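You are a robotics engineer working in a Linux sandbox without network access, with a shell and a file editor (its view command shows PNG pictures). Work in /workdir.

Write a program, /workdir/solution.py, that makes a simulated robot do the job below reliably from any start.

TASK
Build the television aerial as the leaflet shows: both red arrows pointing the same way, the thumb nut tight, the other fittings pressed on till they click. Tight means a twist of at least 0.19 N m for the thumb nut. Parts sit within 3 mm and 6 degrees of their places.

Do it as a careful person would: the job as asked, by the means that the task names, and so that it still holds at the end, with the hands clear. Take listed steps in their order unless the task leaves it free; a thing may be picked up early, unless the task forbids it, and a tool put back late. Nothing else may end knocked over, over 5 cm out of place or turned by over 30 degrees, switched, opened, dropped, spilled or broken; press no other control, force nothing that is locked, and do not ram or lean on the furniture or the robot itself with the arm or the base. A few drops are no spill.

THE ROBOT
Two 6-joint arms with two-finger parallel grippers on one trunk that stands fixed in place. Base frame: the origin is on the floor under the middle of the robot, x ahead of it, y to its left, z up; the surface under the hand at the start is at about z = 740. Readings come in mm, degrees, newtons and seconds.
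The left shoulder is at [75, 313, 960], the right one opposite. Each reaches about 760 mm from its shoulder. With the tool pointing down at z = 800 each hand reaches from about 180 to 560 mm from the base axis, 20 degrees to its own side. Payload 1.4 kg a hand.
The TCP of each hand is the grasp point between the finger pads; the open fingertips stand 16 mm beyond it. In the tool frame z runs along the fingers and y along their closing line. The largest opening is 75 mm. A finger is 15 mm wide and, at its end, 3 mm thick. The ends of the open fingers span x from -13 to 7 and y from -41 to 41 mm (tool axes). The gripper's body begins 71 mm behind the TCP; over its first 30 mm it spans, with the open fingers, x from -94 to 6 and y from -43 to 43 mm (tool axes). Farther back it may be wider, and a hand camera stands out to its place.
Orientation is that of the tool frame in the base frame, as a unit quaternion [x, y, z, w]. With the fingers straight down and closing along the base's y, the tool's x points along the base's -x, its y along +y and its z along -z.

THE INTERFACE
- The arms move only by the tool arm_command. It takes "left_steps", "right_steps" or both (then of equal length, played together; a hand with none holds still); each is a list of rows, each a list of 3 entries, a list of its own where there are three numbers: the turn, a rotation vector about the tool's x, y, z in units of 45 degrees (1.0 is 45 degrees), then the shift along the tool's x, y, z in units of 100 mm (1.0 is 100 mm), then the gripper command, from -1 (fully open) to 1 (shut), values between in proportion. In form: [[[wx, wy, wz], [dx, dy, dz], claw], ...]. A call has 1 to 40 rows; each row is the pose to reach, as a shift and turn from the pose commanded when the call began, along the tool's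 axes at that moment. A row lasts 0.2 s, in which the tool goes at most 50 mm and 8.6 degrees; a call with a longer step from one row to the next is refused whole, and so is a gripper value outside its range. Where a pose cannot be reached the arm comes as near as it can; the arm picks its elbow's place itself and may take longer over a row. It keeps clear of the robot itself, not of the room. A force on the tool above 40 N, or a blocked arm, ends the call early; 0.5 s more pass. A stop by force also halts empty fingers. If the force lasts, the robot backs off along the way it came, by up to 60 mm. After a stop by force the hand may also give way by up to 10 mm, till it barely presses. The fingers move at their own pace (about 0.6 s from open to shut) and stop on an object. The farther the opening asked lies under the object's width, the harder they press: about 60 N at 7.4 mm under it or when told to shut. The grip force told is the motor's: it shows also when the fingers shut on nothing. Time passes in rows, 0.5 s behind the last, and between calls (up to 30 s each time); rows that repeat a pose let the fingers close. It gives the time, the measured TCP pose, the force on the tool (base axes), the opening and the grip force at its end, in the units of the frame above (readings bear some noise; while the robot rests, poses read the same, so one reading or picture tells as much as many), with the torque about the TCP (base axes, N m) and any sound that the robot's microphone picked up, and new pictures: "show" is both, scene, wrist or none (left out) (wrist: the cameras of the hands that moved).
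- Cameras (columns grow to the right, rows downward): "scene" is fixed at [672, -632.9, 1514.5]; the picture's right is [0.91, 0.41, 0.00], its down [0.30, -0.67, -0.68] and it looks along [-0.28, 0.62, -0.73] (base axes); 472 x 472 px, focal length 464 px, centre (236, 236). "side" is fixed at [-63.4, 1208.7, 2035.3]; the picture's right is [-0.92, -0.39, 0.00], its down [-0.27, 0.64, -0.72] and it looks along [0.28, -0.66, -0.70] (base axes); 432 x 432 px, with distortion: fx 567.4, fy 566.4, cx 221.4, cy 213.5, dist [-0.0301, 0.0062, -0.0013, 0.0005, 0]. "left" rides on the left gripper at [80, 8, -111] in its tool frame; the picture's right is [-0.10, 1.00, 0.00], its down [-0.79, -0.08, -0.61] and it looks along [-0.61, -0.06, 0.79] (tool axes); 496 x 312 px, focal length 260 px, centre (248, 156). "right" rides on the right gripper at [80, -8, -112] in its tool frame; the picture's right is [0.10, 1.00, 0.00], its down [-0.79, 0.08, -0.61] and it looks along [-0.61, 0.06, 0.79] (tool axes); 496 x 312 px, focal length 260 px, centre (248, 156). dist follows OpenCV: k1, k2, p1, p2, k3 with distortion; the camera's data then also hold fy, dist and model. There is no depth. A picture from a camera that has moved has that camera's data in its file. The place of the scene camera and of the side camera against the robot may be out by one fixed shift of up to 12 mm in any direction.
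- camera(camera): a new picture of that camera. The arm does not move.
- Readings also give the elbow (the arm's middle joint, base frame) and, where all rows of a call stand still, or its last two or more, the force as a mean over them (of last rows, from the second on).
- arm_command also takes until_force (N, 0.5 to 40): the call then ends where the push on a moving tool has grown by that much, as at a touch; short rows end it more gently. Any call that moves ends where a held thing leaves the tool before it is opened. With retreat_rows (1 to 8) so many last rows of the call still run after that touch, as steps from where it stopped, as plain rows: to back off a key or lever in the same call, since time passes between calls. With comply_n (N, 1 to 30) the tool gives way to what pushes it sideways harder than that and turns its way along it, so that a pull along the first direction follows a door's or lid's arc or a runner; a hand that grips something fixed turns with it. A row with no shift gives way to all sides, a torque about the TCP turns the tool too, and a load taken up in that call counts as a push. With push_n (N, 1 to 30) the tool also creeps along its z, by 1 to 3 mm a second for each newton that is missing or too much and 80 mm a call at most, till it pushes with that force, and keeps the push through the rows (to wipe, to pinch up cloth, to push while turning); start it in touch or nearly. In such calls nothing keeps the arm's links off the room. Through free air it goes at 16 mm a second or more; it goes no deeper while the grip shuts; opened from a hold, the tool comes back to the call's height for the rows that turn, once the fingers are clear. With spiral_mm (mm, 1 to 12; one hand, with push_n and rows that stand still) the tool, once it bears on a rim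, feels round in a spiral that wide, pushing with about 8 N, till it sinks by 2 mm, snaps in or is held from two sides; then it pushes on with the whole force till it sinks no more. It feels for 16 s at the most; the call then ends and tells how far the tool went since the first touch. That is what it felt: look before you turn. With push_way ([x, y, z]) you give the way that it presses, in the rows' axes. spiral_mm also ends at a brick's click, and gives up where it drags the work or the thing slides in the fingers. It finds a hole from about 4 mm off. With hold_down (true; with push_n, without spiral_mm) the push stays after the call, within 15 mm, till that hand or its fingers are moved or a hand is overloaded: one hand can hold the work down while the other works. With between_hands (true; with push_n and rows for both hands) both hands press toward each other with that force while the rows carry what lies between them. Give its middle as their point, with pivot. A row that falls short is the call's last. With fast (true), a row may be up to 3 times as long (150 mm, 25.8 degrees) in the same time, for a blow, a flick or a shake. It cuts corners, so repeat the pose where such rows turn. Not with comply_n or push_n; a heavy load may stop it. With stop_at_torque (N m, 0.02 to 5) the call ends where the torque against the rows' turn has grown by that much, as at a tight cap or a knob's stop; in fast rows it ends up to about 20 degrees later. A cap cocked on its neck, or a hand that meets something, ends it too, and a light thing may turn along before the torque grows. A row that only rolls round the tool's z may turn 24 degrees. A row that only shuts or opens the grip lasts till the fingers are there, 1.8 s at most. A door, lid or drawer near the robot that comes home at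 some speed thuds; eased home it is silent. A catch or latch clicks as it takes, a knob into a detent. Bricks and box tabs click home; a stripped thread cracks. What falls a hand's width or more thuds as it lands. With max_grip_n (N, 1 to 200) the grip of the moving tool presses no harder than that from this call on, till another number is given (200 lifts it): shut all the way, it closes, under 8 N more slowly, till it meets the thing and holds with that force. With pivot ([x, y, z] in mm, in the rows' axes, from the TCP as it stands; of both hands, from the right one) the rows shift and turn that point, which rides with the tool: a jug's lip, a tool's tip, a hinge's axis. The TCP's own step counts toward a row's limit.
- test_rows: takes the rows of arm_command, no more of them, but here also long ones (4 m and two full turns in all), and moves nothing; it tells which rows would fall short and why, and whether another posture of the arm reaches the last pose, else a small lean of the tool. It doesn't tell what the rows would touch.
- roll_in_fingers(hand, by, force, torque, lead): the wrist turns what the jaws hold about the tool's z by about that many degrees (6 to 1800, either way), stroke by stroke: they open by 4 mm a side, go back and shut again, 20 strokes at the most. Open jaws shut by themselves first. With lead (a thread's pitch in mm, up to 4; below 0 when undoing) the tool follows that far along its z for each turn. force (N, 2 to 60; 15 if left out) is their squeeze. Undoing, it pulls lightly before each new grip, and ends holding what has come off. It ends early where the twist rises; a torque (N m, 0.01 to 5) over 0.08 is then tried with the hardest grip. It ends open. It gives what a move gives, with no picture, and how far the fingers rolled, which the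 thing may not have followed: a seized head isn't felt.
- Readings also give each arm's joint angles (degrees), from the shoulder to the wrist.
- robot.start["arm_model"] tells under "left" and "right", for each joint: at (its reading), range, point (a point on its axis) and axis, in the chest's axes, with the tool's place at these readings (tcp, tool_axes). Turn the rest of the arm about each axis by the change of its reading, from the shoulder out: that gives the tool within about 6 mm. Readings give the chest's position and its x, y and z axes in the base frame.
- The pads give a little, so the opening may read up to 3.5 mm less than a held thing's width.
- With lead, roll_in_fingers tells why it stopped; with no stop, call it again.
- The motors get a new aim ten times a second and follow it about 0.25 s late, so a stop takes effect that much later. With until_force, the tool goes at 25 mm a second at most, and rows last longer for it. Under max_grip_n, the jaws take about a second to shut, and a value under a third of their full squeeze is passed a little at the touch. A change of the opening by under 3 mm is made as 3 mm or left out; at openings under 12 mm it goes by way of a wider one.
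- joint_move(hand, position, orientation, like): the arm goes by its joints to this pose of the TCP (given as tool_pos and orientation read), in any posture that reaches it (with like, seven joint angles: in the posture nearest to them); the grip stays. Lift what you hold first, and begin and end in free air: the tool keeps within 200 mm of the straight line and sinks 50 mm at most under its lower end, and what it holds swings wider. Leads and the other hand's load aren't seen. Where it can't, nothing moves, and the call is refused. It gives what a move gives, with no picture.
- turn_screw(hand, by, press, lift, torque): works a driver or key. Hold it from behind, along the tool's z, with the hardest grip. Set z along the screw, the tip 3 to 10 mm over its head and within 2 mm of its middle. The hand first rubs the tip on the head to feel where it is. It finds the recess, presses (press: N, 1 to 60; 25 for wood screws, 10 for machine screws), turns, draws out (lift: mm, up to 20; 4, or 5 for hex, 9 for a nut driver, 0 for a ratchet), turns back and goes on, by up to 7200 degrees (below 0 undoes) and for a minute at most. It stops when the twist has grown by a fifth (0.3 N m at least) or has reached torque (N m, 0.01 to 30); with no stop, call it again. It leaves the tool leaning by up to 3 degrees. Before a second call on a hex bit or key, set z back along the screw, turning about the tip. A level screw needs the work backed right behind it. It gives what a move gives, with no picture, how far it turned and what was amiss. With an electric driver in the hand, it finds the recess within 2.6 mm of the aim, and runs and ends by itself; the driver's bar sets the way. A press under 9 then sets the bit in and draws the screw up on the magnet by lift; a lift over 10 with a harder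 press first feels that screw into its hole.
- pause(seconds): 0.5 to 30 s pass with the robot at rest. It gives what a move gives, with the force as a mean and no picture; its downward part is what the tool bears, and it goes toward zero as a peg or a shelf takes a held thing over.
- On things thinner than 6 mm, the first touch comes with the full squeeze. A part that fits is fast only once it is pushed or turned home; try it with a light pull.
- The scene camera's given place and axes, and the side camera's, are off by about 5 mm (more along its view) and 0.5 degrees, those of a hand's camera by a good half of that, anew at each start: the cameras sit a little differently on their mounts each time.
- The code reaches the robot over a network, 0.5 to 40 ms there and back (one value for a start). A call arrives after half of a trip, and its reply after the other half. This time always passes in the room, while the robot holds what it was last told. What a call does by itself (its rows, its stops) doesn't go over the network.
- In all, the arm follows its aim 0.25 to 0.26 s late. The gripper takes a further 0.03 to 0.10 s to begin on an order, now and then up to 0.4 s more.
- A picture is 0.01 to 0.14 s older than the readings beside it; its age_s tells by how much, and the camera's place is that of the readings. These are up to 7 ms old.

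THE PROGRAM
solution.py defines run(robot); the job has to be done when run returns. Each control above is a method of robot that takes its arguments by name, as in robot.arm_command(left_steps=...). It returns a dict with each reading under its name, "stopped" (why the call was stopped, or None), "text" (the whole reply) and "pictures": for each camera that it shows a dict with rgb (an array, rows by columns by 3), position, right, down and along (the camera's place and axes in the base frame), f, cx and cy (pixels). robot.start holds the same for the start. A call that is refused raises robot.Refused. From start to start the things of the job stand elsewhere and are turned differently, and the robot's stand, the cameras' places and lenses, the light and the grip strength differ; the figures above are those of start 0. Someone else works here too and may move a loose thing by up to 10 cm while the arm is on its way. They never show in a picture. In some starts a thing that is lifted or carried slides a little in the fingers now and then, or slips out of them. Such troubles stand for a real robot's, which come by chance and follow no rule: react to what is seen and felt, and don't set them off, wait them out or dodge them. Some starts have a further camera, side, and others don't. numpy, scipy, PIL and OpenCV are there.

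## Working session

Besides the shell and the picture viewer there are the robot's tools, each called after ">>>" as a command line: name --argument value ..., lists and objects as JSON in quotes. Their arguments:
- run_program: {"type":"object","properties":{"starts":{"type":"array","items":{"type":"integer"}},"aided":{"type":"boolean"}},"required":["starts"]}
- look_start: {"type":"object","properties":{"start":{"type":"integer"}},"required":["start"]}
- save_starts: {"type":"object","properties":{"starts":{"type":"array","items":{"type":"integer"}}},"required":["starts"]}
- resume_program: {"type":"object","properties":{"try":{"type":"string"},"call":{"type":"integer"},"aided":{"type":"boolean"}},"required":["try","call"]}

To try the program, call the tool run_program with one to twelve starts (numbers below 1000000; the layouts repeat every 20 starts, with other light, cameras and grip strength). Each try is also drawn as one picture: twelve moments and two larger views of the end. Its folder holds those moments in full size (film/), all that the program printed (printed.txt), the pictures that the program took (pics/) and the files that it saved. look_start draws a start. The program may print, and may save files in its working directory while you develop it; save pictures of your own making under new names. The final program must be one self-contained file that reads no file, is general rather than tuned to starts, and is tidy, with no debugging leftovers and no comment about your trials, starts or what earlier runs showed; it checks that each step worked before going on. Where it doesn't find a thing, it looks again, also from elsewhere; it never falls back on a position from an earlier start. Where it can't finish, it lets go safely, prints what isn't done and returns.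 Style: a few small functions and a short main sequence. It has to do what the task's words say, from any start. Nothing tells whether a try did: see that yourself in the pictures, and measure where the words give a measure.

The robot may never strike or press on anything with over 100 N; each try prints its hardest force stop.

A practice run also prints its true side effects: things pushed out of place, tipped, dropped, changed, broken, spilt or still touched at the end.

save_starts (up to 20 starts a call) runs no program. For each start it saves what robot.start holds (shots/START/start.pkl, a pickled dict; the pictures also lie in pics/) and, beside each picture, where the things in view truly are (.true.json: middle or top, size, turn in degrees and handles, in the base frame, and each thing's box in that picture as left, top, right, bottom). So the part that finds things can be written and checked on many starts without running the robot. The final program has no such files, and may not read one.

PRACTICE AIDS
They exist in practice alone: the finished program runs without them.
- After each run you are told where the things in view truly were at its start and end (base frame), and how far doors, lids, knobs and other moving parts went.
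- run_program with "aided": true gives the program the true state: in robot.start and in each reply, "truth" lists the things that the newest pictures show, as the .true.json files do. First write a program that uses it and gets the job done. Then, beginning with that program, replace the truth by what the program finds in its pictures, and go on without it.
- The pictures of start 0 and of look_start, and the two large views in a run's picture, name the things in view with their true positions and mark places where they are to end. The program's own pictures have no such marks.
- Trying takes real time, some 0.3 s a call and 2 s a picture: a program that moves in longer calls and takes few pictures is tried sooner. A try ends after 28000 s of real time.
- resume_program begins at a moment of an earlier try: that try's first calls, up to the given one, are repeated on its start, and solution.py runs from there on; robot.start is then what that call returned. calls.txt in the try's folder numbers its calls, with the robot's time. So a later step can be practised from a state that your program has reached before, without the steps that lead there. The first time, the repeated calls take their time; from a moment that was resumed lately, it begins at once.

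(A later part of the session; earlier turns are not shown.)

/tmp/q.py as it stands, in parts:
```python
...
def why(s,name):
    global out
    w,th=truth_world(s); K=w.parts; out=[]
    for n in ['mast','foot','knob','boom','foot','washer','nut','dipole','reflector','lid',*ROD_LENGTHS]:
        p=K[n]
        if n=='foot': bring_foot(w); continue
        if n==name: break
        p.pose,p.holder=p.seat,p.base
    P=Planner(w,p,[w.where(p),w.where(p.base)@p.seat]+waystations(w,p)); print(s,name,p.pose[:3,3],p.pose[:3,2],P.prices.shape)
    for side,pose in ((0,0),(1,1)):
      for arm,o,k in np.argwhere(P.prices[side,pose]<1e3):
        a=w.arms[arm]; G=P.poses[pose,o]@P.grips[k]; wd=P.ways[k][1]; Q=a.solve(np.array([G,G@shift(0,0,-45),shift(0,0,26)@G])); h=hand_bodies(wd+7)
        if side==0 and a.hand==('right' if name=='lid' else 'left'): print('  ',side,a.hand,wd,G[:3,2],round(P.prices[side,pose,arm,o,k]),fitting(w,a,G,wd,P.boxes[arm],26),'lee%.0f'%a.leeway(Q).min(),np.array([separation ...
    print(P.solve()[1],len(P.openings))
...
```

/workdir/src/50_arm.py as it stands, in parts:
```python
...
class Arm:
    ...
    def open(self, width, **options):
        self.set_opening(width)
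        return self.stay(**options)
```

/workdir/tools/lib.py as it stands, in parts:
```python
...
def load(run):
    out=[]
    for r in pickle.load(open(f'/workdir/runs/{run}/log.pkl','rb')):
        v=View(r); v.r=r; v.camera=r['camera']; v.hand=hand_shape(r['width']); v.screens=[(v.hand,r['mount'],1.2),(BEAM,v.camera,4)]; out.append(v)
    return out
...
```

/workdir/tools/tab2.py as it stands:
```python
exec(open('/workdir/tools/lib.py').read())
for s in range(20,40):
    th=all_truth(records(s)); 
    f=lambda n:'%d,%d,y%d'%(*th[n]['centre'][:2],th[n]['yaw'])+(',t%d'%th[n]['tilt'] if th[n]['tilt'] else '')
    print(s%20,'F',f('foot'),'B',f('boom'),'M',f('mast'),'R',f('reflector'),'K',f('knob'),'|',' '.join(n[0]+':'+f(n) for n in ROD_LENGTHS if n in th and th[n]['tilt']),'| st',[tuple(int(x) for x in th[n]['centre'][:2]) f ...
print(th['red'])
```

```bash
cd /workdir; python tools/tab2.py; cat tools/replay.py tools/show.py tools/lib.py; ls runs | tail -8; ls runs/$(ls runs | tail -1)
```

```text
0 F 468,-45,y-29 B 320,57,y-90 M 418,-199,y-92 R 589,-286,y-2 K 351,-394,y-172,t32 | g:477,336,y4,t90 w:595,420,y4,t73 | st [(396, 374), (522, 379)]
1 F 505,102,y85 B 358,111,y-83 M 439,-143,y-90 R 614,-224,y0 K 369,-130,y-44 | r:449,437,y180,t90 w:653,455,y-50,t90 | st [(573, 455), (405, 456)]
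2 F 509,52,y-76 B 321,117,y-91 M 385,-140,y-91 R 559,-222,y-1 K 423,-345,y-151 | g:480,442,y24,t90 w:574,381,y166,t90 | st [(401, 425), (527, 428)]
3 F 379,-1,y125 B 214,-3,y-93 M 280,-248,y-90 R 455,-328,y0 K 324,-226,y103 | y:257,300,y170,t90 | st [(297, 343), (422, 330)]
4 F 387,46,y-133 B 222,107,y-89 M 280,-148,y-90 R 455,-228,y0 K 208,-356,y-52 | r:306,474,y6,t90 y:263,461,y173,t90 g:374,401,y-6,t90 w:500,420,y14,t90 | st [(426, 413), (216, 422)]
5 F 456,-41,y-52 B 267,8,y-87 M 330,-248,y-90 R 505,-328,y0 K 254,-211,y-2,t33 | b:232,367,y-3,t90 w:540,338,y-5,t90 | st [(355, 327), (480, 316)]
6 F 452,180,y176 B 264,116,y-86 M 346,-139,y-91 R 520,-223,y-1 K 340,-351,y90,t90 | w:535,502,y-27,t69 | st [(335, 429), (461, 432)]
7 F 487,31,y67 B 321,-43,y-89 M 380,-298,y-90 R 555,-378,y0 K 270,-463,y94,t90 | y:362,349,y178,t90 b:289,334,y172,t125 w:611,360,y-141,t90 | st [(394, 297), (519, 280)]
8 F 359,86,y57 B 209,40,y87 M 280,-198,y-90 R 455,-278,y0 K 181,-364,y-156,t26 | w:469,405,y2,t68 | st [(273, 350), (399, 355)]
9 F 390,62,y48 B 223,26,y-94 M 288,-243,y-89 R 464,-321,y1 K 197,-447,y7 | o:491,325,y-4,t117 b:206,383,y44,t90 p:425,353,y169,t90 | st [(297, 341), (255, 343)]
10 F 360,-71,y80 B 216,18,y-82 M 280,-248,y-90 R 455,-328,y0 K 219,-321,y-83 | w:491,377,y-20,t92 | st [(285, 332), (411, 326)]
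11 F 476,138,y-88 B 339,58,y-86 M 380,-198,y-90 R 555,-278,y0 K 358,-370,y-152 | w:651,437,y-45,t90 | st [(388, 382), (514, 395)]
12 F 452,12,y57 B 263,53,y-90 M 313,-192,y-91 R 487,-276,y-1 K 325,-374,y153 | w:506,390,y3,t90 | st [(319, 384), (445, 377)]
13 F 510,-6,y57 B 304,-61,y-88 M 395,-345,y-89 R 571,-421,y1 K 306,-379,y133 | w:589,236,y0,t111 | st [(393, 249), (519, 249)]
14 F 493,110,y110 B 328,63,y-82 M 376,-200,y-91 R 550,-283,y-1 K 281,-392,y50,t33 | w:574,447,y-58,t90 | st [(399, 395), (525, 393)]
15 F 563,53,y74 B 362,15,y-94 M 462,-241,y-90 R 637,-320,y0 K 488,-404,y6 | o:646,400,y59,t112 g:516,379,y4,t90 b:352,338,y11,t90 w:616,280,y15,t90 | st [(446, 322), (404, 321)]
16 F 503,110,y68 B 308,110,y-86 M 380,-148,y-90 R 555,-228,y0 K 296,-215,y-123 | w:596,457,y42,t90 | st [(390, 439), (516, 436)]
17 F 478,-79,y-126 B 313,-39,y-91 M 380,-298,y-90 R 555,-378,y0 K 308,-288,y116 | o:548,253,y6,t90 y:371,311,y6,t90 b:295,255,y173,t110 | st [(411, 284), (495, 288)]
18 F 380,-18,y-36 B 213,18,y-94 M 285,-250,y-92 R 457,-336,y-2 K 423,-256,y-92 |  | st [(276, 349), (402, 342)]
19 F 377,52,y4 B 203,-40,y-85 M 280,-298,y-90 R 455,-378,y0 K 186,-267,y148,t34 | b:195,316,y179,t90 p:337,253,y167,t90 | st [(294, 281), (419, 269)]
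{'name': 'director rod', 'centre': [294.0, 281.0, 760.0], 'size': [14.0, 171.0, 24.0], 'yaw': -5.0, 'tilt': 0, 'foot_top_z': [748.0, 772.0]}
"""replay.py RUNDIR [time-of-state] : runs solution.py against the recorded replies"""
import sys,pickle,cv2,glob,numpy as np
def rdir(r): return sorted(glob.glob('/workdir/runs/*_start%s'%r if '_' not in r else '/workdir/runs/'+r))[-1]
class End(BaseException): pass
class Replay:
    class Refused(Exception): pass
    def __init__(s,run,t=None):
        s.tape=pickle.load(open(rdir(run)+'/tape.pkl','rb')); s.k=0
        if t: s.k=[k for k,e in enumerate(s.tape) if abs(e[2].get('t',-1)-t)<.051][-1]
        s.start=s.get()
    def get(s):
        r=dict(s.tape[s.k][2]); s.k+=1; r['pictures']={n:{**p,'rgb':cv2.imdecode(p['rgb'],1)} for n,p in r['pictures'].items()}; return r
    def __getattr__(s,name):
        def f(**k):
            if s.k>=len(s.tape) or s.tape[s.k][0]!=name or {x for x in k if 'steps' in x}!={x for x in s.tape[s.k][1] if 'steps' in x}: raise End(name)
            return s.get()
        return f
if __name__=='__main__':
    G={'LOUD':True}; exec(compile(open('/workdir/solution.py').read(),'/workdir/solution.py','exec'),G)
    try: G['run'](Replay(sys.argv[1],float(sys.argv[2]) if sys.argv[2:] else None))
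    except End as e: print('END of tape',e)
"""show.py start:part:idx,idx ... : crops with the outlines as they stood when each next picture was taken"""
exec(open('/workdir/tools/lib.py').read())
import sys
sys.path.insert(0,'/workdir/tools'); from replay import rdir
K=make_kit(); ims=[]; sc=float(sys.argv[1]); n=int(sys.argv[2])
for arg in sys.argv[3:]:
    s,names,idx=arg.split(':'); L=pickle.load(open(rdir(s)+'/log.pkl','rb')); names=names.split(',')
    for i in map(int,idx.split(',')):
        r=dict(L[i]); r['rgb']=cv2.imdecode(r['rgb'],1); v=View(r); P=r.get('after') or r['poses']; cam=r.get('cam2',r['camera']); v.screen(hand_shape(r['width']),inv(r['mount']),1)
        items=[(K[m].shape,inv(cam)@P[m],((0,255,255),(255,255,0),(255,0,255))[k%3]) for k,m in enumerate(names) if m in P]
        for S,C,_ in items: v.screen(S,C,.3)
        c=v.pixels(apply(items[0][1],K[names[0]].middle)) if items and names[0] in P else v.size/2
        im=draw(v,items,sc,1.5,(c,(n,n)) if n else None); cv2.putText(im,'%s #%d'%(s,i),(3,12),0,.45,(255,255,255)); ims.append(im)
sheet(ims,min(len(ims),max(1,1250//ims[0].shape[1])))
import glob as _g
exec(''.join(open(f).read() for f in sorted(_g.glob('/workdir/src/[1-8]*.py')))+open('/workdir/exp/common.py').read())
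def load(run):
    out=[]
    for r in pickle.load(open(f'/workdir/runs/{run}/log.pkl','rb')):
        v=View(r); v.r=r; v.camera=r['camera']; v.hand=hand_shape(r['width']); v.screens=[(v.hand,r['mount'],1.2),(BEAM,v.camera,4)]; out.append(v)
    return out
def draw(v,items,scale=3,g=1.6,box=None):
    im=cv2.resize(np.ascontiguousarray(v.rgb[:,:,::-1]),None,fx=scale,fy=scale,interpolation=cv2.INTER_CUBIC); im=(255*(im/255.)**(1/g)).astype(np.uint8)
    for shape,C,*col in items:
        P=v.outline(shape,C,2.)[0]
        for u in (v.pixels(apply(C,P))+.5)*scale-.5: cv2.circle(im,tuple(int(round(a)) for a in u),0,col[0] if col else (0,255,255),-1)
    if box is not None:
        (u,w),(a,b)=box; im=cv2.getRectSubPix(im,(a,b),(float(round((u+.5)*scale))+.5*((a+1)%2),float(round((w+.5)*scale))+.5*((b+1)%2)))
    return np.ascontiguousarray(im[::-1,::-1])
def sheet(ims,c,out='/workdir/v/a.png'):
    H=max(i.shape[0] for i in ims); W=max(i.shape[1] for i in ims); o=np.zeros((H*-(-len(ims)//c),W*c,3),np.uint8)
    for k,i in enumerate(ims): o[k//c*H:k//c*H+i.shape[0],k%c*W:k%c*W+i.shape[1]]=i
    cv2.imwrite(out,o)
def start_truth(s):
    import json; th={}
    for f in _g.glob(f'/workdir/shots/{s%20}/pics/*.true.json'): th.update(truths({'truth':json.load(open(f))['things']}))
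    return th
def calibrate(build,theta,obs,sig=1.5,iters=10,spans=(4,2),fixed=()):
    names=[k for k in theta if k not in fixed]; t0=dict(theta)
    for it in range(iters):
        cache={}; n=len(names); A=np.eye(n)/sig**2; b=-np.array([theta[k]-t0[k] for k in names])/sig**2; gs=[]; rs=[]
        for o in obs:
            arg=o.get('arg')
            if arg not in cache: cache[arg]=[build(theta,arg)]+[build({**theta,k:theta[k]+.02},arg) for k in names]
            S=cache[arg]; v=o['view']; C=o['C']; P,nn,tr=v.outline(S[0],C); e,t=v.sampled
            if len(P)<10: continue
            span=max(spans[1],spans[0]-it*(spans[0]-spans[1])/max(1,iters-3))
            off,w=v.edges(v.pixels(apply(C,P)),nn,round(span)+1); sg=span*.3
            k=w*np.exp(-.5*(off/sg)**2); tot=k.sum(1); wt=tot/(tot+.15); r=(k*off).sum(1)/(tot+1e-9)
            J=v.jacobian(C,P,nn); Jt=np.array([((s.edges[e,:3]+t[:,None]*(s.edges[e,3:6]-s.edges[e,:3])-P)*J[:,:3]).sum(1)/.02 for s in S[1:]]).T
            W=wt/.5*tr**2; g=dict(H=o['prior']+J.T@(J*W[:,None]),b=-o['prior']@gap(o['C0'],C)+J.T@(W*r),B=J.T@(Jt*W[:,None]),o=o); gs.append(g)
            A+=Jt.T@(Jt*W[:,None]); b+=Jt.T@(W*r); rs.append((np.sqrt((wt*r*r).sum()/wt.sum()),(w*np.exp(-.5*(off/.7)**2)).max(1).mean())); o['q']=rs[-1]
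        for g in gs: K=np.linalg.solve(g['H'],g['B']); A-=g['B'].T@K; b-=K.T@g['b']
        d=np.linalg.solve(A,b)*1.3
        for k,x in zip(names,d): theta[k]+=x
        for g in gs: g['o']['C']=g['o']['C']@step(np.linalg.solve(g['H'],g['b']-g['B']@d))
    print(len(rs),'rms,quality',np.mean(rs,0).round(2),' '.join(f'{k}={theta[k]:.2f}±{s:.2f}' for k,s in zip(names,np.sqrt(np.diag(np.linalg.inv(A))))))
    print('  mean shift',np.mean([gap(o['C0'],o['C'])*[1,1,1,57,57,57] for o in obs],0),'sd',np.std([gap(o['C0'],o['C'])*[1,1,1,57,57,57] for o in obs],0))
    return theta
class Fake:
    def __init__(s,t=0,start=3):
        s.start=pickle.load(open(f'/workdir/shots/{start%20}/start.pkl','rb')); s.start['t']=t
def rundir(s): return sorted(_g.glob(f'/workdir/runs/02[567]_start{s}'))[-1]
def records(s): return pickle.load(open(rundir(s)+'/log.pkl','rb'))
def all_truth(L):
    th={}
    for r in L[::-1]: th.update(r['truth'])
    return th
def view_of(w,r):
    a=w.arms[r['hand']=='right']; a.read=r['read']; a.width=r['width']; a.travel=100; a.reply={'pictures':{a.hand:r}}
    v=w.picture(a); v.r=r; return v
def calibrated(s):
    cams=pickle.load(open('/workdir/v/cams.pkl','rb'))[s]; out=[]
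    for r,(cam,mount) in zip(records(s),cams):
        if cam is None: continue
        v=View(r); v.r=r; v.camera=cam; v.hand=hand_shape(r['width']); v.screen(v.hand,inv(mount),1.2); v.screen(BEAM,inv(cam),4); out.append(v)
    return out
def mosaic(V,x0,x1,y0,y1,res,z=748):
    xs,ys=np.meshgrid(np.arange(x1,x0,-res),np.arange(y1,y0,-res),indexing='ij'); P=np.stack([xs,ys,0*xs+z],-1); out=np.zeros(xs.shape+(3,)); best=np.zeros(xs.shape)
    for v in V:
        C=inv(v.camera); Q=apply(C,P); uv=v.pixels(Q); sub=P[::4,::4]
        ok=v.in_sight(Shape(),C,sub.reshape(-1,3)).reshape(sub.shape[:2]); ok=cv2.erode(cv2.resize(ok.astype('u1'),xs.shape[::-1],interpolation=cv2.INTER_NEAREST),np.ones((9,9)))
        wgt=ok*(v.camera[2,3]-z)/norm(Q)**2; m=wgt>best; out[m]=v.colours(uv)[m]; best[m]=wgt[m]
    return np.ascontiguousarray((255*(out[...,::-1]/255)**.7).astype('u1'))
028_start21
028_start23
029_start20
029_start21
029_start23
030_start20
030_start21
030_start23
calls.txt
film
film.png
log.pkl
log.txt
pics
printed.txt
solution.py
state_104.7.pkl
state_31.7.pkl
tape.pkl
```

View /workdir/start0/pics/000_scene.png

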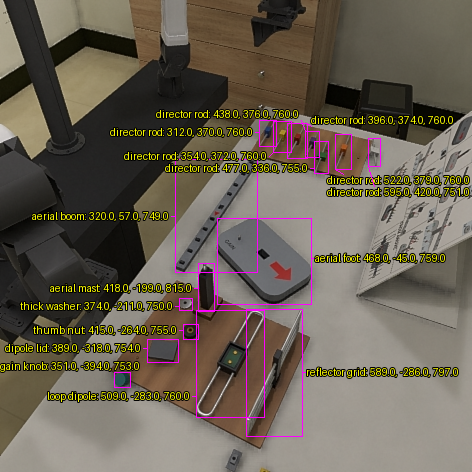

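```bash
cd /workdir; python - <<'E'
import json,glob
for s in (0,3,6):
    for f in glob.glob(f'shots/{s}/pics/*scene*.true.json'):
        for t in json.load(open(f))['things']:
            if s==0 or 'knob' in t['name']: print(s,{k:v for k,v in t.items() if k!='box'})
E
./lg 23 22; ./lg 20 20; tail -12 runs/030_start23/printed.txt | cut -c1-400
```

```text
0 {'name': 'aerial foot', 'centre': [468.0, -45.0, 759.0], 'size': [204.0, 124.0, 39.0], 'yaw': -29.0, 'tilt': 0, 'foot_top_z': [740.0, 779.0]}
0 {'name': 'aerial boom', 'centre': [320.0, 57.0, 749.0], 'size': [390.0, 22.0, 19.0], 'yaw': -90.0, 'tilt': 0, 'foot_top_z': [740.0, 759.0]}
0 {'name': 'thick washer', 'centre': [374.0, -211.0, 750.0], 'size': [25.0, 25.0, 5.0], 'yaw': -1.0, 'tilt': 0, 'foot_top_z': [748.0, 753.0]}
0 {'name': 'aerial mast', 'centre': [418.0, -199.0, 815.0], 'size': [25.0, 16.0, 134.0], 'yaw': -92.0, 'tilt': 0, 'foot_top_z': [748.0, 881.0]}
0 {'name': 'gain knob', 'centre': [351.0, -394.0, 753.0], 'size': [23.0, 23.0, 16.0], 'yaw': -172.0, 'tilt': 32, 'foot_top_z': [739.0, 767.0]}
0 {'name': 'thumb nut', 'centre': [415.0, -264.0, 755.0], 'size': [27.0, 27.0, 14.0], 'yaw': -33.0, 'tilt': 0, 'foot_top_z': [748.0, 762.0]}
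0 {'name': 'reflector grid', 'centre': [589.0, -286.0, 797.0], 'size': [14.0, 214.0, 98.0], 'yaw': -2.0, 'tilt': 0, 'foot_top_z': [748.0, 846.0]}
0 {'name': 'loop dipole', 'centre': [509.0, -283.0, 760.0], 'size': [36.0, 221.0, 24.0], 'yaw': -2.0, 'tilt': 0, 'foot_top_z': [748.0, 772.0]}
0 {'name': 'dipole lid', 'centre': [389.0, -318.0, 754.0], 'size': [36.0, 48.0, 13.0], 'yaw': 106.0, 'tilt': 0, 'foot_top_z': [748.0, 761.0]}
0 {'name': 'director rod', 'centre': [396.0, 374.0, 760.0], 'size': [14.0, 171.0, 24.0], 'yaw': 2.0, 'tilt': 0, 'foot_top_z': [748.0, 772.0]}
0 {'name': 'director rod', 'centre': [522.0, 379.0, 760.0], 'size': [14.0, 161.0, 24.0], 'yaw': 2.0, 'tilt': 0, 'foot_top_z': [748.0, 772.0]}
0 {'name': 'director rod', 'centre': [354.0, 372.0, 760.0], 'size': [14.0, 151.0, 24.0], 'yaw': 2.0, 'tilt': 0, 'foot_top_z': [748.0, 772.0]}
0 {'name': 'director rod', 'centre': [477.0, 336.0, 755.0], 'size': [14.0, 141.0, 24.0], 'yaw': 4.0, 'tilt': 90, 'foot_top_z': [748.0, 762.0]}
0 {'name': 'director rod', 'centre': [312.0, 370.0, 760.0], 'size': [14.0, 131.0, 24.0], 'yaw': 2.0, 'tilt': 0, 'foot_top_z': [748.0, 772.0]}
0 {'name': 'director rod', 'centre': [438.0, 376.0, 760.0], 'size': [14.0, 121.0, 24.0], 'yaw': 2.0, 'tilt': 0, 'foot_top_z': [748.0, 772.0]}
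0 {'name': 'director rod', 'centre': [595.0, 420.0, 751.0], 'size': [14.0, 111.0, 24.0], 'yaw': 4.0, 'tilt': 73, 'foot_top_z': [736.0, 766.0]}
3 {'name': 'gain knob', 'centre': [324.0, -226.0, 756.0], 'size': [23.0, 23.0, 16.0], 'yaw': 103.0, 'tilt': 0, 'foot_top_z': [748.0, 764.0]}
6 {'name': 'gain knob', 'centre': [340.0, -351.0, 752.0], 'size': [23.0, 23.0, 16.0], 'yaw': 90.0, 'tilt': 90, 'foot_top_z': [740.0, 763.0]}
== /workdir/runs/030_start23
 100.5 ! right None ['heard: snap'] False [0.4 0.1 14.3] 15.1
 101.8 pressed True [1.08 1.23 1.74 0.9 -0.12 -0.29]
 104.7 see #20 foot0.75 mast0.73
 104.7 SITS mast(378 -1 814 y-55 t1) T(379 -1 815 y125 t0 z748) [-0.26 -0.27 -0.57 -0.53 0.07 -0.05]
 104.7 SAVED mast call 39
 104.7 SAVED foot call 39
 109.3 examine True knob(322 -225 757 y5 t5) T(324 -226 756 y103 t0 z748) #21
 109.3 plan knob right final 22 [38, 38] [15. 21. 134. 13. 9. 39.] [36. 50. 79. 47. 19. 75.] cpu1.3
 113.4 see #22 foot0.68 knob0.66
 114.9 see #23 foot0.67 knob0.64
 118.6 hold 22.3 [-0.3 -0.4 0.2] [-0.54 0.31 -1.06 0.19 0.33 -0. ]
 121.3 load #24 foot0.68 knob0.76 [0.58 -0.27 1.33 -0.07 -0.09 -0.04] 22.3
 125.0 load #25 foot0.97 knob0.71 [-0.29 0.18 1.81 1.88 3.86 0. ] 22.3 (array([0.3, 0.9, 0.1]),)
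 126.6 load #26 foot0.98 [-0.29 0.18 1.81 1.88 3.86 0. ] 22.3 (array([-0.2, 0.5, -0.5]),)
 127.8 above [0.11 0.04 0.5 -0.05 -0.05 0.14] [-0.02 0.05 0.02 -0.02 -0.06 0.13]
 129.8 rim [-1.55 0.25 9.03] -> [-2.88 1.06 10.16] [-0.7 -0.5 0.4]
 137.5 stirred [-1.61 0.6 5.37 0.2 0.16 -0. ] [-3.4 -2.3 -0.7]
 139.2 entered [-1.91 1.08 5.39 0.29 0.17 -0. ] [-0.7 -0.2 3.2]
 149.9 pressed False [-2.28 1.21 4.49 0.09 0.42 -0. ]
 149.9 Traceback (most recent call last):
<run_path>.Trouble: the knob doesn't click

== /workdir/runs/030_start20
 92.4 SAVED mast call 39
 97.9 see #21 foot0.82 mast0.78
 99.3 see #22 foot0.83 mast0.79
 119.3 see #23 foot0.83 mast0.81
 119.3 slid right [466.63 -44.86 -29.01] [430. 40. 72.] slant20 foot(437 28 760 y70 t1) T(438 28 759 y70 t0 z740)
 119.3 SAVED foot call 50
 128.6 examine True knob(346 -393 752 y2 t36) T(351 -394 753 y-172 t32 z739) #25
 128.6 plan knob right final 22 [38, 38] [-19. 38. 110. 48. -14. -86.] [22. 51. 84. 47. -20. 87.] cpu0.4
 131.4 see #26 knob0.75
 132.8 see #27 knob0.59
 136.4 hold 22.0 [0.3 -1.2 1.3] [-0.99 -1.72 -3.09 -0. 0. 0. ]
 139.2 load #28 knob0.55 [-1.81 -2.6 2.17 -10.03 5.61 -0.26] 22.0
 145.3 load #29 foot0.78 knob0.75 [-1.89 -2.77 3.07 -10.11 5.77 -0.3 ] 22.0 (array([1.1, -1. , -3.7]),)
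 146.9 load #30 foot0.83 knob0.68 [-1.96 -2.86 3.78 -9.92 5.81 -0.33] 22.0 (array([1. , -1.3, -3.5]),)
 148.3 above [-0.54 0.01 0.81 0.15 0.01 -0.13] [-0.09 0.12 0.03 -0.04 -0.13 -0.22]
 151.9 entered [-0.52 -0.31 6.34 -0.19 0.11 0. ] [0.3 -0.5 3.5]
 162.5 pressed False [0.84 2.1 -1.78 -0.09 -0.11 -0. ]
 162.5 Traceback (most recent call last):
<run_path>.Trouble: the knob doesn't click

Trouble("the knob doesn't click")
```

```bash
cd /workdir; ./lg 21 75 170
```

```text
== /workdir/runs/030_start21
 70.6 load #17 foot0.78 mast0.79 [0.34 0.68 -0. 0.26 -0.17 -0.06] 24.1
 74.2 load #18 foot0.98 mast0.80 [0.4 0.27 0.06 -0.1 -0.2 -0.11] 24.1 (array([0.5, -0.5, 1.4]),)
 75.8 load #19 foot0.96 mast0.80 [0.41 0.23 0.07 -0.2 -0.21 -0.23] 24.1 (array([0.8, -0.4, 0.9]),)
 79.7 above [-0.66 0.48 -0.52 0.18 0.17 0.02] [0.02 -0.14 0.25 -0.35 0.07 0.01]
 84.4 entered [-0.01 -0.57 2.64 -0.31 -0.25 -0.09] [-0.1 0.7 2.2]
 91.5 ! right stopped in row 4 (right hand): the arm was blocked; the commanded pose is now the measured one ['heard: snap'] False [0.3 0.7 0.1] 24.1
 94.1 pressed True [1.41 -0.18 1.53 -0.64 -0.59 0.55]
 97.0 see #20 foot0.93 mast0.86
 97.0 SITS mast(504 103 816 y85 t1) T(505 102 815 y-95 t0 z748) [-0.13 0.11 1.06 0.53 -0.08 -0. ]
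 97.0 SAVED mast call 40
 97.0 SAVED foot call 40
 106.7 examine True knob(366 -128 759 y-3 t5) T(369 -130 756 y-44 t0 z748) #22
 106.7 plan knob right final 22 [38, 38] [39. 25. 133. 2. 30. 51.] [34. 51. 84. 7. -13. -16.] cpu0.5
 110.7 see #23 foot0.66 knob0.79
 112.2 see #24 foot0.62 knob0.71
 115.8 hold 22.4 [0.7 -1.5 0.2] [-0.45 0.12 -0.68 0.03 0.11 -0. ]
 118.5 load #25 foot0.66 knob0.73 [-0.14 0.2 0.47 0.39 -1.45 -0.02] 22.4
 123.1 load #26 foot0.78 knob0.80 [-0.43 0.33 0.64 0.61 -1.16 0.02] 22.4 (array([-0.1, -1.2, -0.3]),)
 124.7 load #27 foot0.73 knob0.80 [-0.71 0.43 0.73 0.72 -1.06 0.07] 22.4 (array([-0.3, -1.8, 0.3]),)
 127.0 above [-0.28 0.43 0.3 0.28 -0.12 0.17] [0.11 0.06 -0.04 -0.09 0.41 0.04]
 128.9 rim [-0.89 0.48 9.31] -> [-1.8 0.66 9.75] [-1.4 -0.1 1.8]
 136.7 stirred [-1.54 0.92 6.67 0.23 0.18 -0. ] [1.9 1.8 -0.7]
 138.4 entered [-1.31 1.06 1.36 0.41 0.21 -0. ] [-5.4 -3.8 4.2]
 141.0 ! right None ['heard: snap'] False [0.7 0.9 9.7] 22.4
 142.3 pressed True [-0.97 2.82 0.56 -0.01 0.09 0. ]
 145.2 see #28 foot0.75 knob0.74
 145.2 SITS knob(513 41 776 y70 t1) T(514 39 776 y29 t0 z768) [-0.37 0.24 0.37 -0.06 1.17 0. ]
 145.2 SAVED knob call 61
 154.1 examine True boom(356 110 749 y-83 t0) T(358 111 749 y-83 t0 z740) #29
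 154.1 plan boom left final 22 [38, 38] [-40. 48. 93. 46. -7. 42.] [-15. 51. 59. 70. 10. -100.] cpu0.0
 157.9 see #30 foot0.71 boom0.67
 159.4 see #31 foot0.63 boom0.73
 163.0 hold 21.4 [-2.9 1.4 2.8] [0.81 0. -1.19 0. 0.09 -0. ]
 165.4 load #32 foot0.65 boom0.76 [-1.25 0.08 0.75 0.5 0.67 -0.12] 21.4
 173.9 load #33 foot0.83 boom0.71 [-1.27 0.11 0.9 0.66 0.03 -0.08] 21.4 (array([2. , 0.6, 0.1]),)
 175.5 load #34 foot0.92 boom0.71 [-1.28 0.17 0.93 0.9 -0.29 -0.08] 21.4 (array([1.9, 0.2, -0.3]),)
 177.7 above [0.4 0.08 -1.02 -0.01 -0.15 -0.03] [0.01 0.01 -0.21 0.17 0.15 -0.03]
 178.8 load #35 foot0.85 boom0.72 [-1.24 0.19 0.9 0.97 -0.57 -0.05] 21.4 (array([1.8, 0.2, -0.9]),)
 180.0 above [-0.4 0.23 1.44 -0.14 -0.06 -0.03] [0.08 0.22 -0.05 -0.04 0.09 0.05]
 181.9 rim [0.16 -0.28 10.18] -> [0.02 -0.02 10.79] [-0.3 0.5 -0.2]
 189.6 stirred [0.08 -0.14 11.08 0.05 0.2 0.1 ] [-0.1 -1.2 -0.9]
 191.9 load #36 foot0.91 boom0.72 [-1.31 0.21 1.08 1.03 -0.66 -0.03] 21.4 (array([1.4, -0.1, -0.5]),)
 193.0 above [0.09 -0.1 0.13 0.11 0.03 -0.01] [-0.03 -0.17 0.33 -0.27 -0.05 -0.04]
 194.9 rim [-0.11 0.02 11.29] -> [-0.08 -0.04 11.13] [0.8 -1.1 1.3]
 202.7 stirred [0.05 0.06 12.26 -0.03 0.25 0.31] [0.7 -0.2 0.4]
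 204.9 load #37 foot0.89 boom0.72 [-1.33 0.22 0.83 1.08 -0.73 -0.02] 21.4 (array([1.7, 0.1, 0.4]),)
 209.2 above [0.74 0.67 -1.81 0.18 -0.03 0.03] [-0.07 -0.02 -0.37 0.19 -0. -0.04]
 211.1 rim [2.98 -0.27 11.99] -> [3.08 -0.47 11.48] [4. -1.6 2.3]
 218.9 stirred [1.53 0.64 10.25 0.14 -0.06 -0.14] [-0.5 -0.2 -1. ]
 221.1 load #38 foot0.91 boom0.72 [-1.29 0.22 0.62 1.08 -0.7 -0.01] 21.4 (array([1.8, -0.3, 0.5]),)
 222.4 above [-0.06 -0.26 -0.02 -0.19 -0.02 0.12] [0.02 0.22 -0.4 0.38 0.06 0.14]
 224.4 rim [-2.17 -0.5 12.15] -> [-2.04 -0.72 11.5 ] [1.6 0.4 2.1]
 232.1 stirred [-2.21 -1.35 11.4 -0.3 0.18 -0.04] [0.8 0. 0.8]
 234.4 load #39 foot0.89 boom0.72 [-1.18 0.24 0.38 1.15 -0.89 -0.01] 21.4 (array([2.4, 1.1, -0.4]),)
 236.5 above [-0.5 -0.13 0.77 -0.04 0.03 -0.05] [0.05 -0.01 0.19 -0.12 -0.02 -0. ]
 238.4 rim [-0.25 1.19 10.53] -> [-0.3 1.27 10.78] [0.3 -0.3 0.9]
 246.1 stirred [0.31 0.57 10.99 -0.4 -0.06 0.14] [-0.1 1. -0.3]
 248.4 load #40 foot0.90 boom0.71 [-1.15 0.25 0.34 1.17 -0.89 -0. ] 21.4 (array([1.4, -0. , -0.6]),)
 250.0 above [0.19 0.16 -1.31 0.23 0.23 0.26] [-0.11 -0.09 -0.2 0.13 -0.26 0.17]
 251.9 rim [0.24 -1.38 11.57] -> [0.3 -1.48 11.24] [1.6 0.4 1.7]
 259.8 stirred [-0.52 -1.59 11.74 -0.2 0.35 -0.28] [5.9 -1.1 0.9]
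 262.1 load #41 foot0.85 boom0.73 [-1.09 0.26 0.19 1.28 -1.04 0. ] 21.4 (array([2.4, -0.1, -0.4]),)
 266.6 above [-1.06 0.94 -0.44 0.08 -0.01 -0.22] [0.14 0.02 -0.13 0.01 -0.01 -0.08]
 268.5 rim [2.41 1.55 10.93] -> [2.4 1.56 10.97] [1.6 0.2 2.1]
 276.3 stirred [2.09 1.13 7.77 -0.25 0.2 0.04] [6.4 -2.3 -0.3]
 278.2 entered [0.39 0.8 -0.2 -0.1 0.2 -0.14] [-0.5 -0.4 0.6]
 282.1 pressed True [1.43 0.32 -0.09 0.09 0.23 0.25]
 285.0 see #42 foot0.85 boom0.81
 285.0 SITS boom(505 106 868 y85 t1) T(505 106 868 y85 t0 z858) [0.28 0.18 0.33 0.17 -0.17 0.09]
 285.0 SAVED boom call 121
 293.4 see #43 foot0.95 mast0.54
 294.8 see #44 foot0.96 mast0.58
 300.9 Traceback (most recent call last):
<run_path>.Trouble: the fingers have missed the mast
```

```bash
cd /workdir; cp /tmp/p.py tools/p.py; cp /tmp/q.py tools/q.py; cp /tmp/b.py tools/b.py; sed -i "s/'boom','foot','washer'/'boom','washer'/" tools/p.py; time ./par tools/p.py $(seq 20 39) | sort -n; cat tools/q.py
```

```text
0 4s mas:R10>10 R20(430,20,72) kno:R13>19 boo:L10>10 was:FAIL nut:R20>20 dip:R0>0 ref:R20>20 lid:R10>10 red:L20>20 ora:L20>20 yel:L10>10 gre:L0>0(384,397)L50>39y blu:L10>10 pur:L10>10 whi:L41>24y(373,387)L33>42y(373,399)L10>10
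1 2s mas:L40>40 kno:L20>20 boo:L10>10 was:L25>25 nut:L40>40 dip:R29>29 ref:R40>40 lid:R20>20(391,98)L40>40 red:L50>39y ora:L29>29y yel:L20>20 gre:L10>10 blu:L10>10 pur:L10>10 whi:FAIL
2 2s mas:L30>29 L29(470,50,56) L10(430,50,72) kno:R0>0 boo:L10>10 was:R8>8 nut:R20>20 dip:R10>10 ref:R20>20 lid:R10>10 red:L20>20 ora:L10>10 yel:L10>10 gre:L14>14(390,448)L50>39y blu:L10>10 pur:L10>10 whi:L42>33y(383,366)L10>10
3 9s mas:R0>0 kno:R10>10 boo:R0>0 was:R0>0 nut:R10>10 dip:R29>30 ref:R0>0(388,-246)R40>40 lid:R10>10 red:L0>0(256,-58)R10>10 ora:L19>20 yel:L0>0(428,277)L41>33y(280,385)L0>0 gre:L0>0 blu:L10>10 pur:L0>0 whi:L0>0
4 8s mas:R10>10 L0(346,20,-294) kno:R10>10 boo:L10>10 was:R8>8 nut:R10>10 dip:R0>0 ref:R10>10 lid:FAIL red:L24>50y(310,481)L10>10 ora:L10>10 yel:L32>42y(314,277)L10>10 gre:L14>14(424,375)L41>33y(414,445)L0>0 blu:L10>10 pur:L10>10 whi:L24>24y(260,443)L42>48y
5 6s mas:R10>10 R10(388,50,120) kno:R14>20 boo:R10>10 was:R8>8 nut:R20>20 dip:R10>10 ref:R20>20 lid:R10>10(304,-58)L29>29 red:L10>10 ora:L20>20 yel:L10>10 gre:L0>0 blu:L33>57y pur:L0>0 whi:L0>0(452,353)L41>48y
6 6s mas:L20>20 L10(388,40,72) kno:R40>29(330,-284)R0>0 boo:L10>10 was:R8>8 nut:R20>20 dip:R0>0 ref:R10>10 lid:R20>20 red:L10>10 ora:L10>10 yel:L10>10 gre:L10>10 blu:L10>10 pur:L10>10 whi:L45>24y(350,447)L33>42y(374,395)L10>10
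7 8s mas:R29>29 L20(430,10,108) kno:R14>0(431,-308)R40>50 boo:R10>10 was:R15>15 nut:R20>20 dip:R10>10 ref:R20>20 lid:R10>10(335,-80)L40>40 red:L29>29y ora:L29>29 yel:L33>42y(371,335)L10>10 gre:L10>10 blu:L2>32y(515,323)L24>65y pur:L0>0 whi:L32>57y
8 2s mas:R20>20 L0(318,10,90) kno:R21>30 boo:R0>0 was:R0>0 nut:R0>0 dip:R0>0 ref:R10>10 lid:R10>10(390,-308)R0>0 red:L10>10 ora:L10>10 yel:L0>0 gre:L0>0 blu:L30>30y pur:L0>0 whi:L2>50y(430,403)L0>0
9 9s mas:R20>20 L0(339,10,66) kno:R10>10 boo:L0>0 was:R0>0 nut:R0>0 dip:R0>0 ref:R10>10 lid:R0>0 red:L10>10 ora:L48>14y(329,201)R39>35y(425,-378)R32>42y(385,-358)R0>0 yel:L0>0y gre:L0>0 blu:L33>42y(337,305)L0>0 pur:L41>33y(385,305)L10>10 whi:L10>10
10 3s mas:R0>0 R0(346,0,120) kno:R10>10 boo:L10>10(220,100)R10>10 was:R0>0 nut:R0>0 dip:R20>20 ref:R20>20 lid:R0>0 red:L0>0(250,-106)R10>10 ora:L10>10 yel:L0>0 gre:L0>0 blu:L14>14y(398,361)L0>0 pur:L0>0 whi:L21>24y(386,345)L33>57y
11 1s mas:L40>40 L10(458,40,72) kno:R0>0 boo:L10>10 was:R25>25 nut:R29>29 dip:R10>10 ref:R20>20 lid:R10>10 red:L20>20 ora:L20>20 yel:L10>10 gre:L10>10 blu:L10>10 pur:L10>10 whi:FAIL
12 3s mas:R20>20 L20(381,30,66) kno:R0>0 boo:L10>10 was:R0>0 nut:R10>10 dip:R0>0 ref:R10>10 lid:R0>0 red:L10>10 ora:L10>10 yel:L10>10 gre:L10>10 blu:L10>10 pur:L20>20 whi:L14>14(381,399)L42>48y
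13 3s mas:R30>29 L29(423,0,114) kno:R10>10 boo:R10>10 was:R0>0 nut:R20>20 dip:R10>10 ref:R20>20(385,-248)R20>20 lid:R0>0(353,-260)L40>40 red:L29>29y ora:L19>19 yel:L29>29 gre:L0>0 blu:L29>29 pur:L0>0 whi:L30>36y(343,277)L24>65y
14 4s mas:R40>40 L10(451,50,72) kno:R14>20 boo:L10>10 was:R25>25 nut:R30>29 dip:R10>10 ref:R20>20 lid:R10>10 red:L20>20 ora:L10>10 yel:L10>10 gre:L10>10 blu:L10>10 pur:L10>10 whi:L30>30(393,372)L32>42y(378,422)L10>10
15 4s mas:R50>50 L29(472,10,78) kno:R0>0 boo:L10>10 was:R25>25 nut:R20>20 dip:R10>10 ref:R29>29 lid:R10>10 red:L29>29 ora:L37>45y(399,170)L24>50y(381,72)R20>20 yel:L20>20 gre:L0>0(431,362)L50>39y blu:L24>50y(413,288)L10>10 pur:L10>10 whi:L24>24y(373,372)L33>42y(413,288)L10>10
16 3s mas:L40>40 L20(430,50,72) kno:R0>0 boo:L10>10 was:R25>25 nut:R20>20 dip:R10>10 ref:R20>20 lid:R10>10 red:L20>20 ora:L10>10 yel:L10>10 gre:L10>10 blu:L10>10 pur:L10>10 whi:L24>24y(321,415)L33>42y(371,409)L10>10
17 4s mas:R10>10 R10(430,-20,-252) kno:R0>0 boo:R10>10 was:R0>0 nut:R10>10 dip:R10>10 ref:R20>20 lid:R10>10 red:L39>39y ora:L14>14(422,347)L32>42y(330,343)L29>29y yel:L0>0(380,305)L42>48y gre:L10>10 blu:L3>23y(380,305)L33>57y pur:L0>0 whi:L15>15y
18 2s mas:R0>0 L10(339,0,60) kno:R29>29 boo:L10>10 was:R0>0 nut:R0>0 dip:R0>0 ref:R10>10 lid:R0>0 red:L10>10 ora:L10>10 yel:L10>10 gre:L10>10 blu:L14>14y pur:L10>10 whi:L20>20
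19 6s mas:R10>10 L0(318,10,120) kno:R27>40 boo:FAIL was:R0>0 nut:R0>0 dip:R0>0 ref:R10>10 lid:R0>0 red:L10>10 ora:L0>0 yel:L10>10 gre:L0>0 blu:L23>23y(407,311)L42>48y pur:L0>0(395,235)L32>42y(387,307)L0>0 whi:L0>0
exec(open('/tmp/p.py').read().split("if __name__")[0])
def why(s,name):
    global out
    w,th=truth_world(s); K=w.parts; out=[]
    for n in ['mast','foot','knob','boom','foot','washer','nut','dipole','reflector','lid',*ROD_LENGTHS]:
        p=K[n]
        if n=='foot': bring_foot(w); continue
        if n==name: break
        p.pose,p.holder=p.seat,p.base
    P=Planner(w,p,[w.where(p),w.where(p.base)@p.seat]+waystations(w,p)); print(s,name,p.pose[:3,3],p.pose[:3,2],P.prices.shape)
    for side,pose in ((0,0),(1,1)):
      for arm,o,k in np.argwhere(P.prices[side,pose]<1e3):
        a=w.arms[arm]; G=P.poses[pose,o]@P.grips[k]; wd=P.ways[k][1]; Q=a.solve(np.array([G,G@shift(0,0,-45),shift(0,0,26)@G])); h=hand_bodies(wd+7)
        if side==0 and a.hand==('right' if name=='lid' else 'left'): print('  ',side,a.hand,wd,G[:3,2],round(P.prices[side,pose,arm,o,k]),fitting(w,a,G,wd,P.boxes[arm],26),'lee%.0f'%a.leeway(Q).min(),np.array([separation(apply(G,h[[i]]),P.boxes[arm]) for i in range(10)]).round())
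    print(P.solve()[1],len(P.openings))
for s,n in ((21,'white'),(31,'white')): why(s,n)
real	1m0.045s
user	1m42.162s
sys	0m2.249s
```

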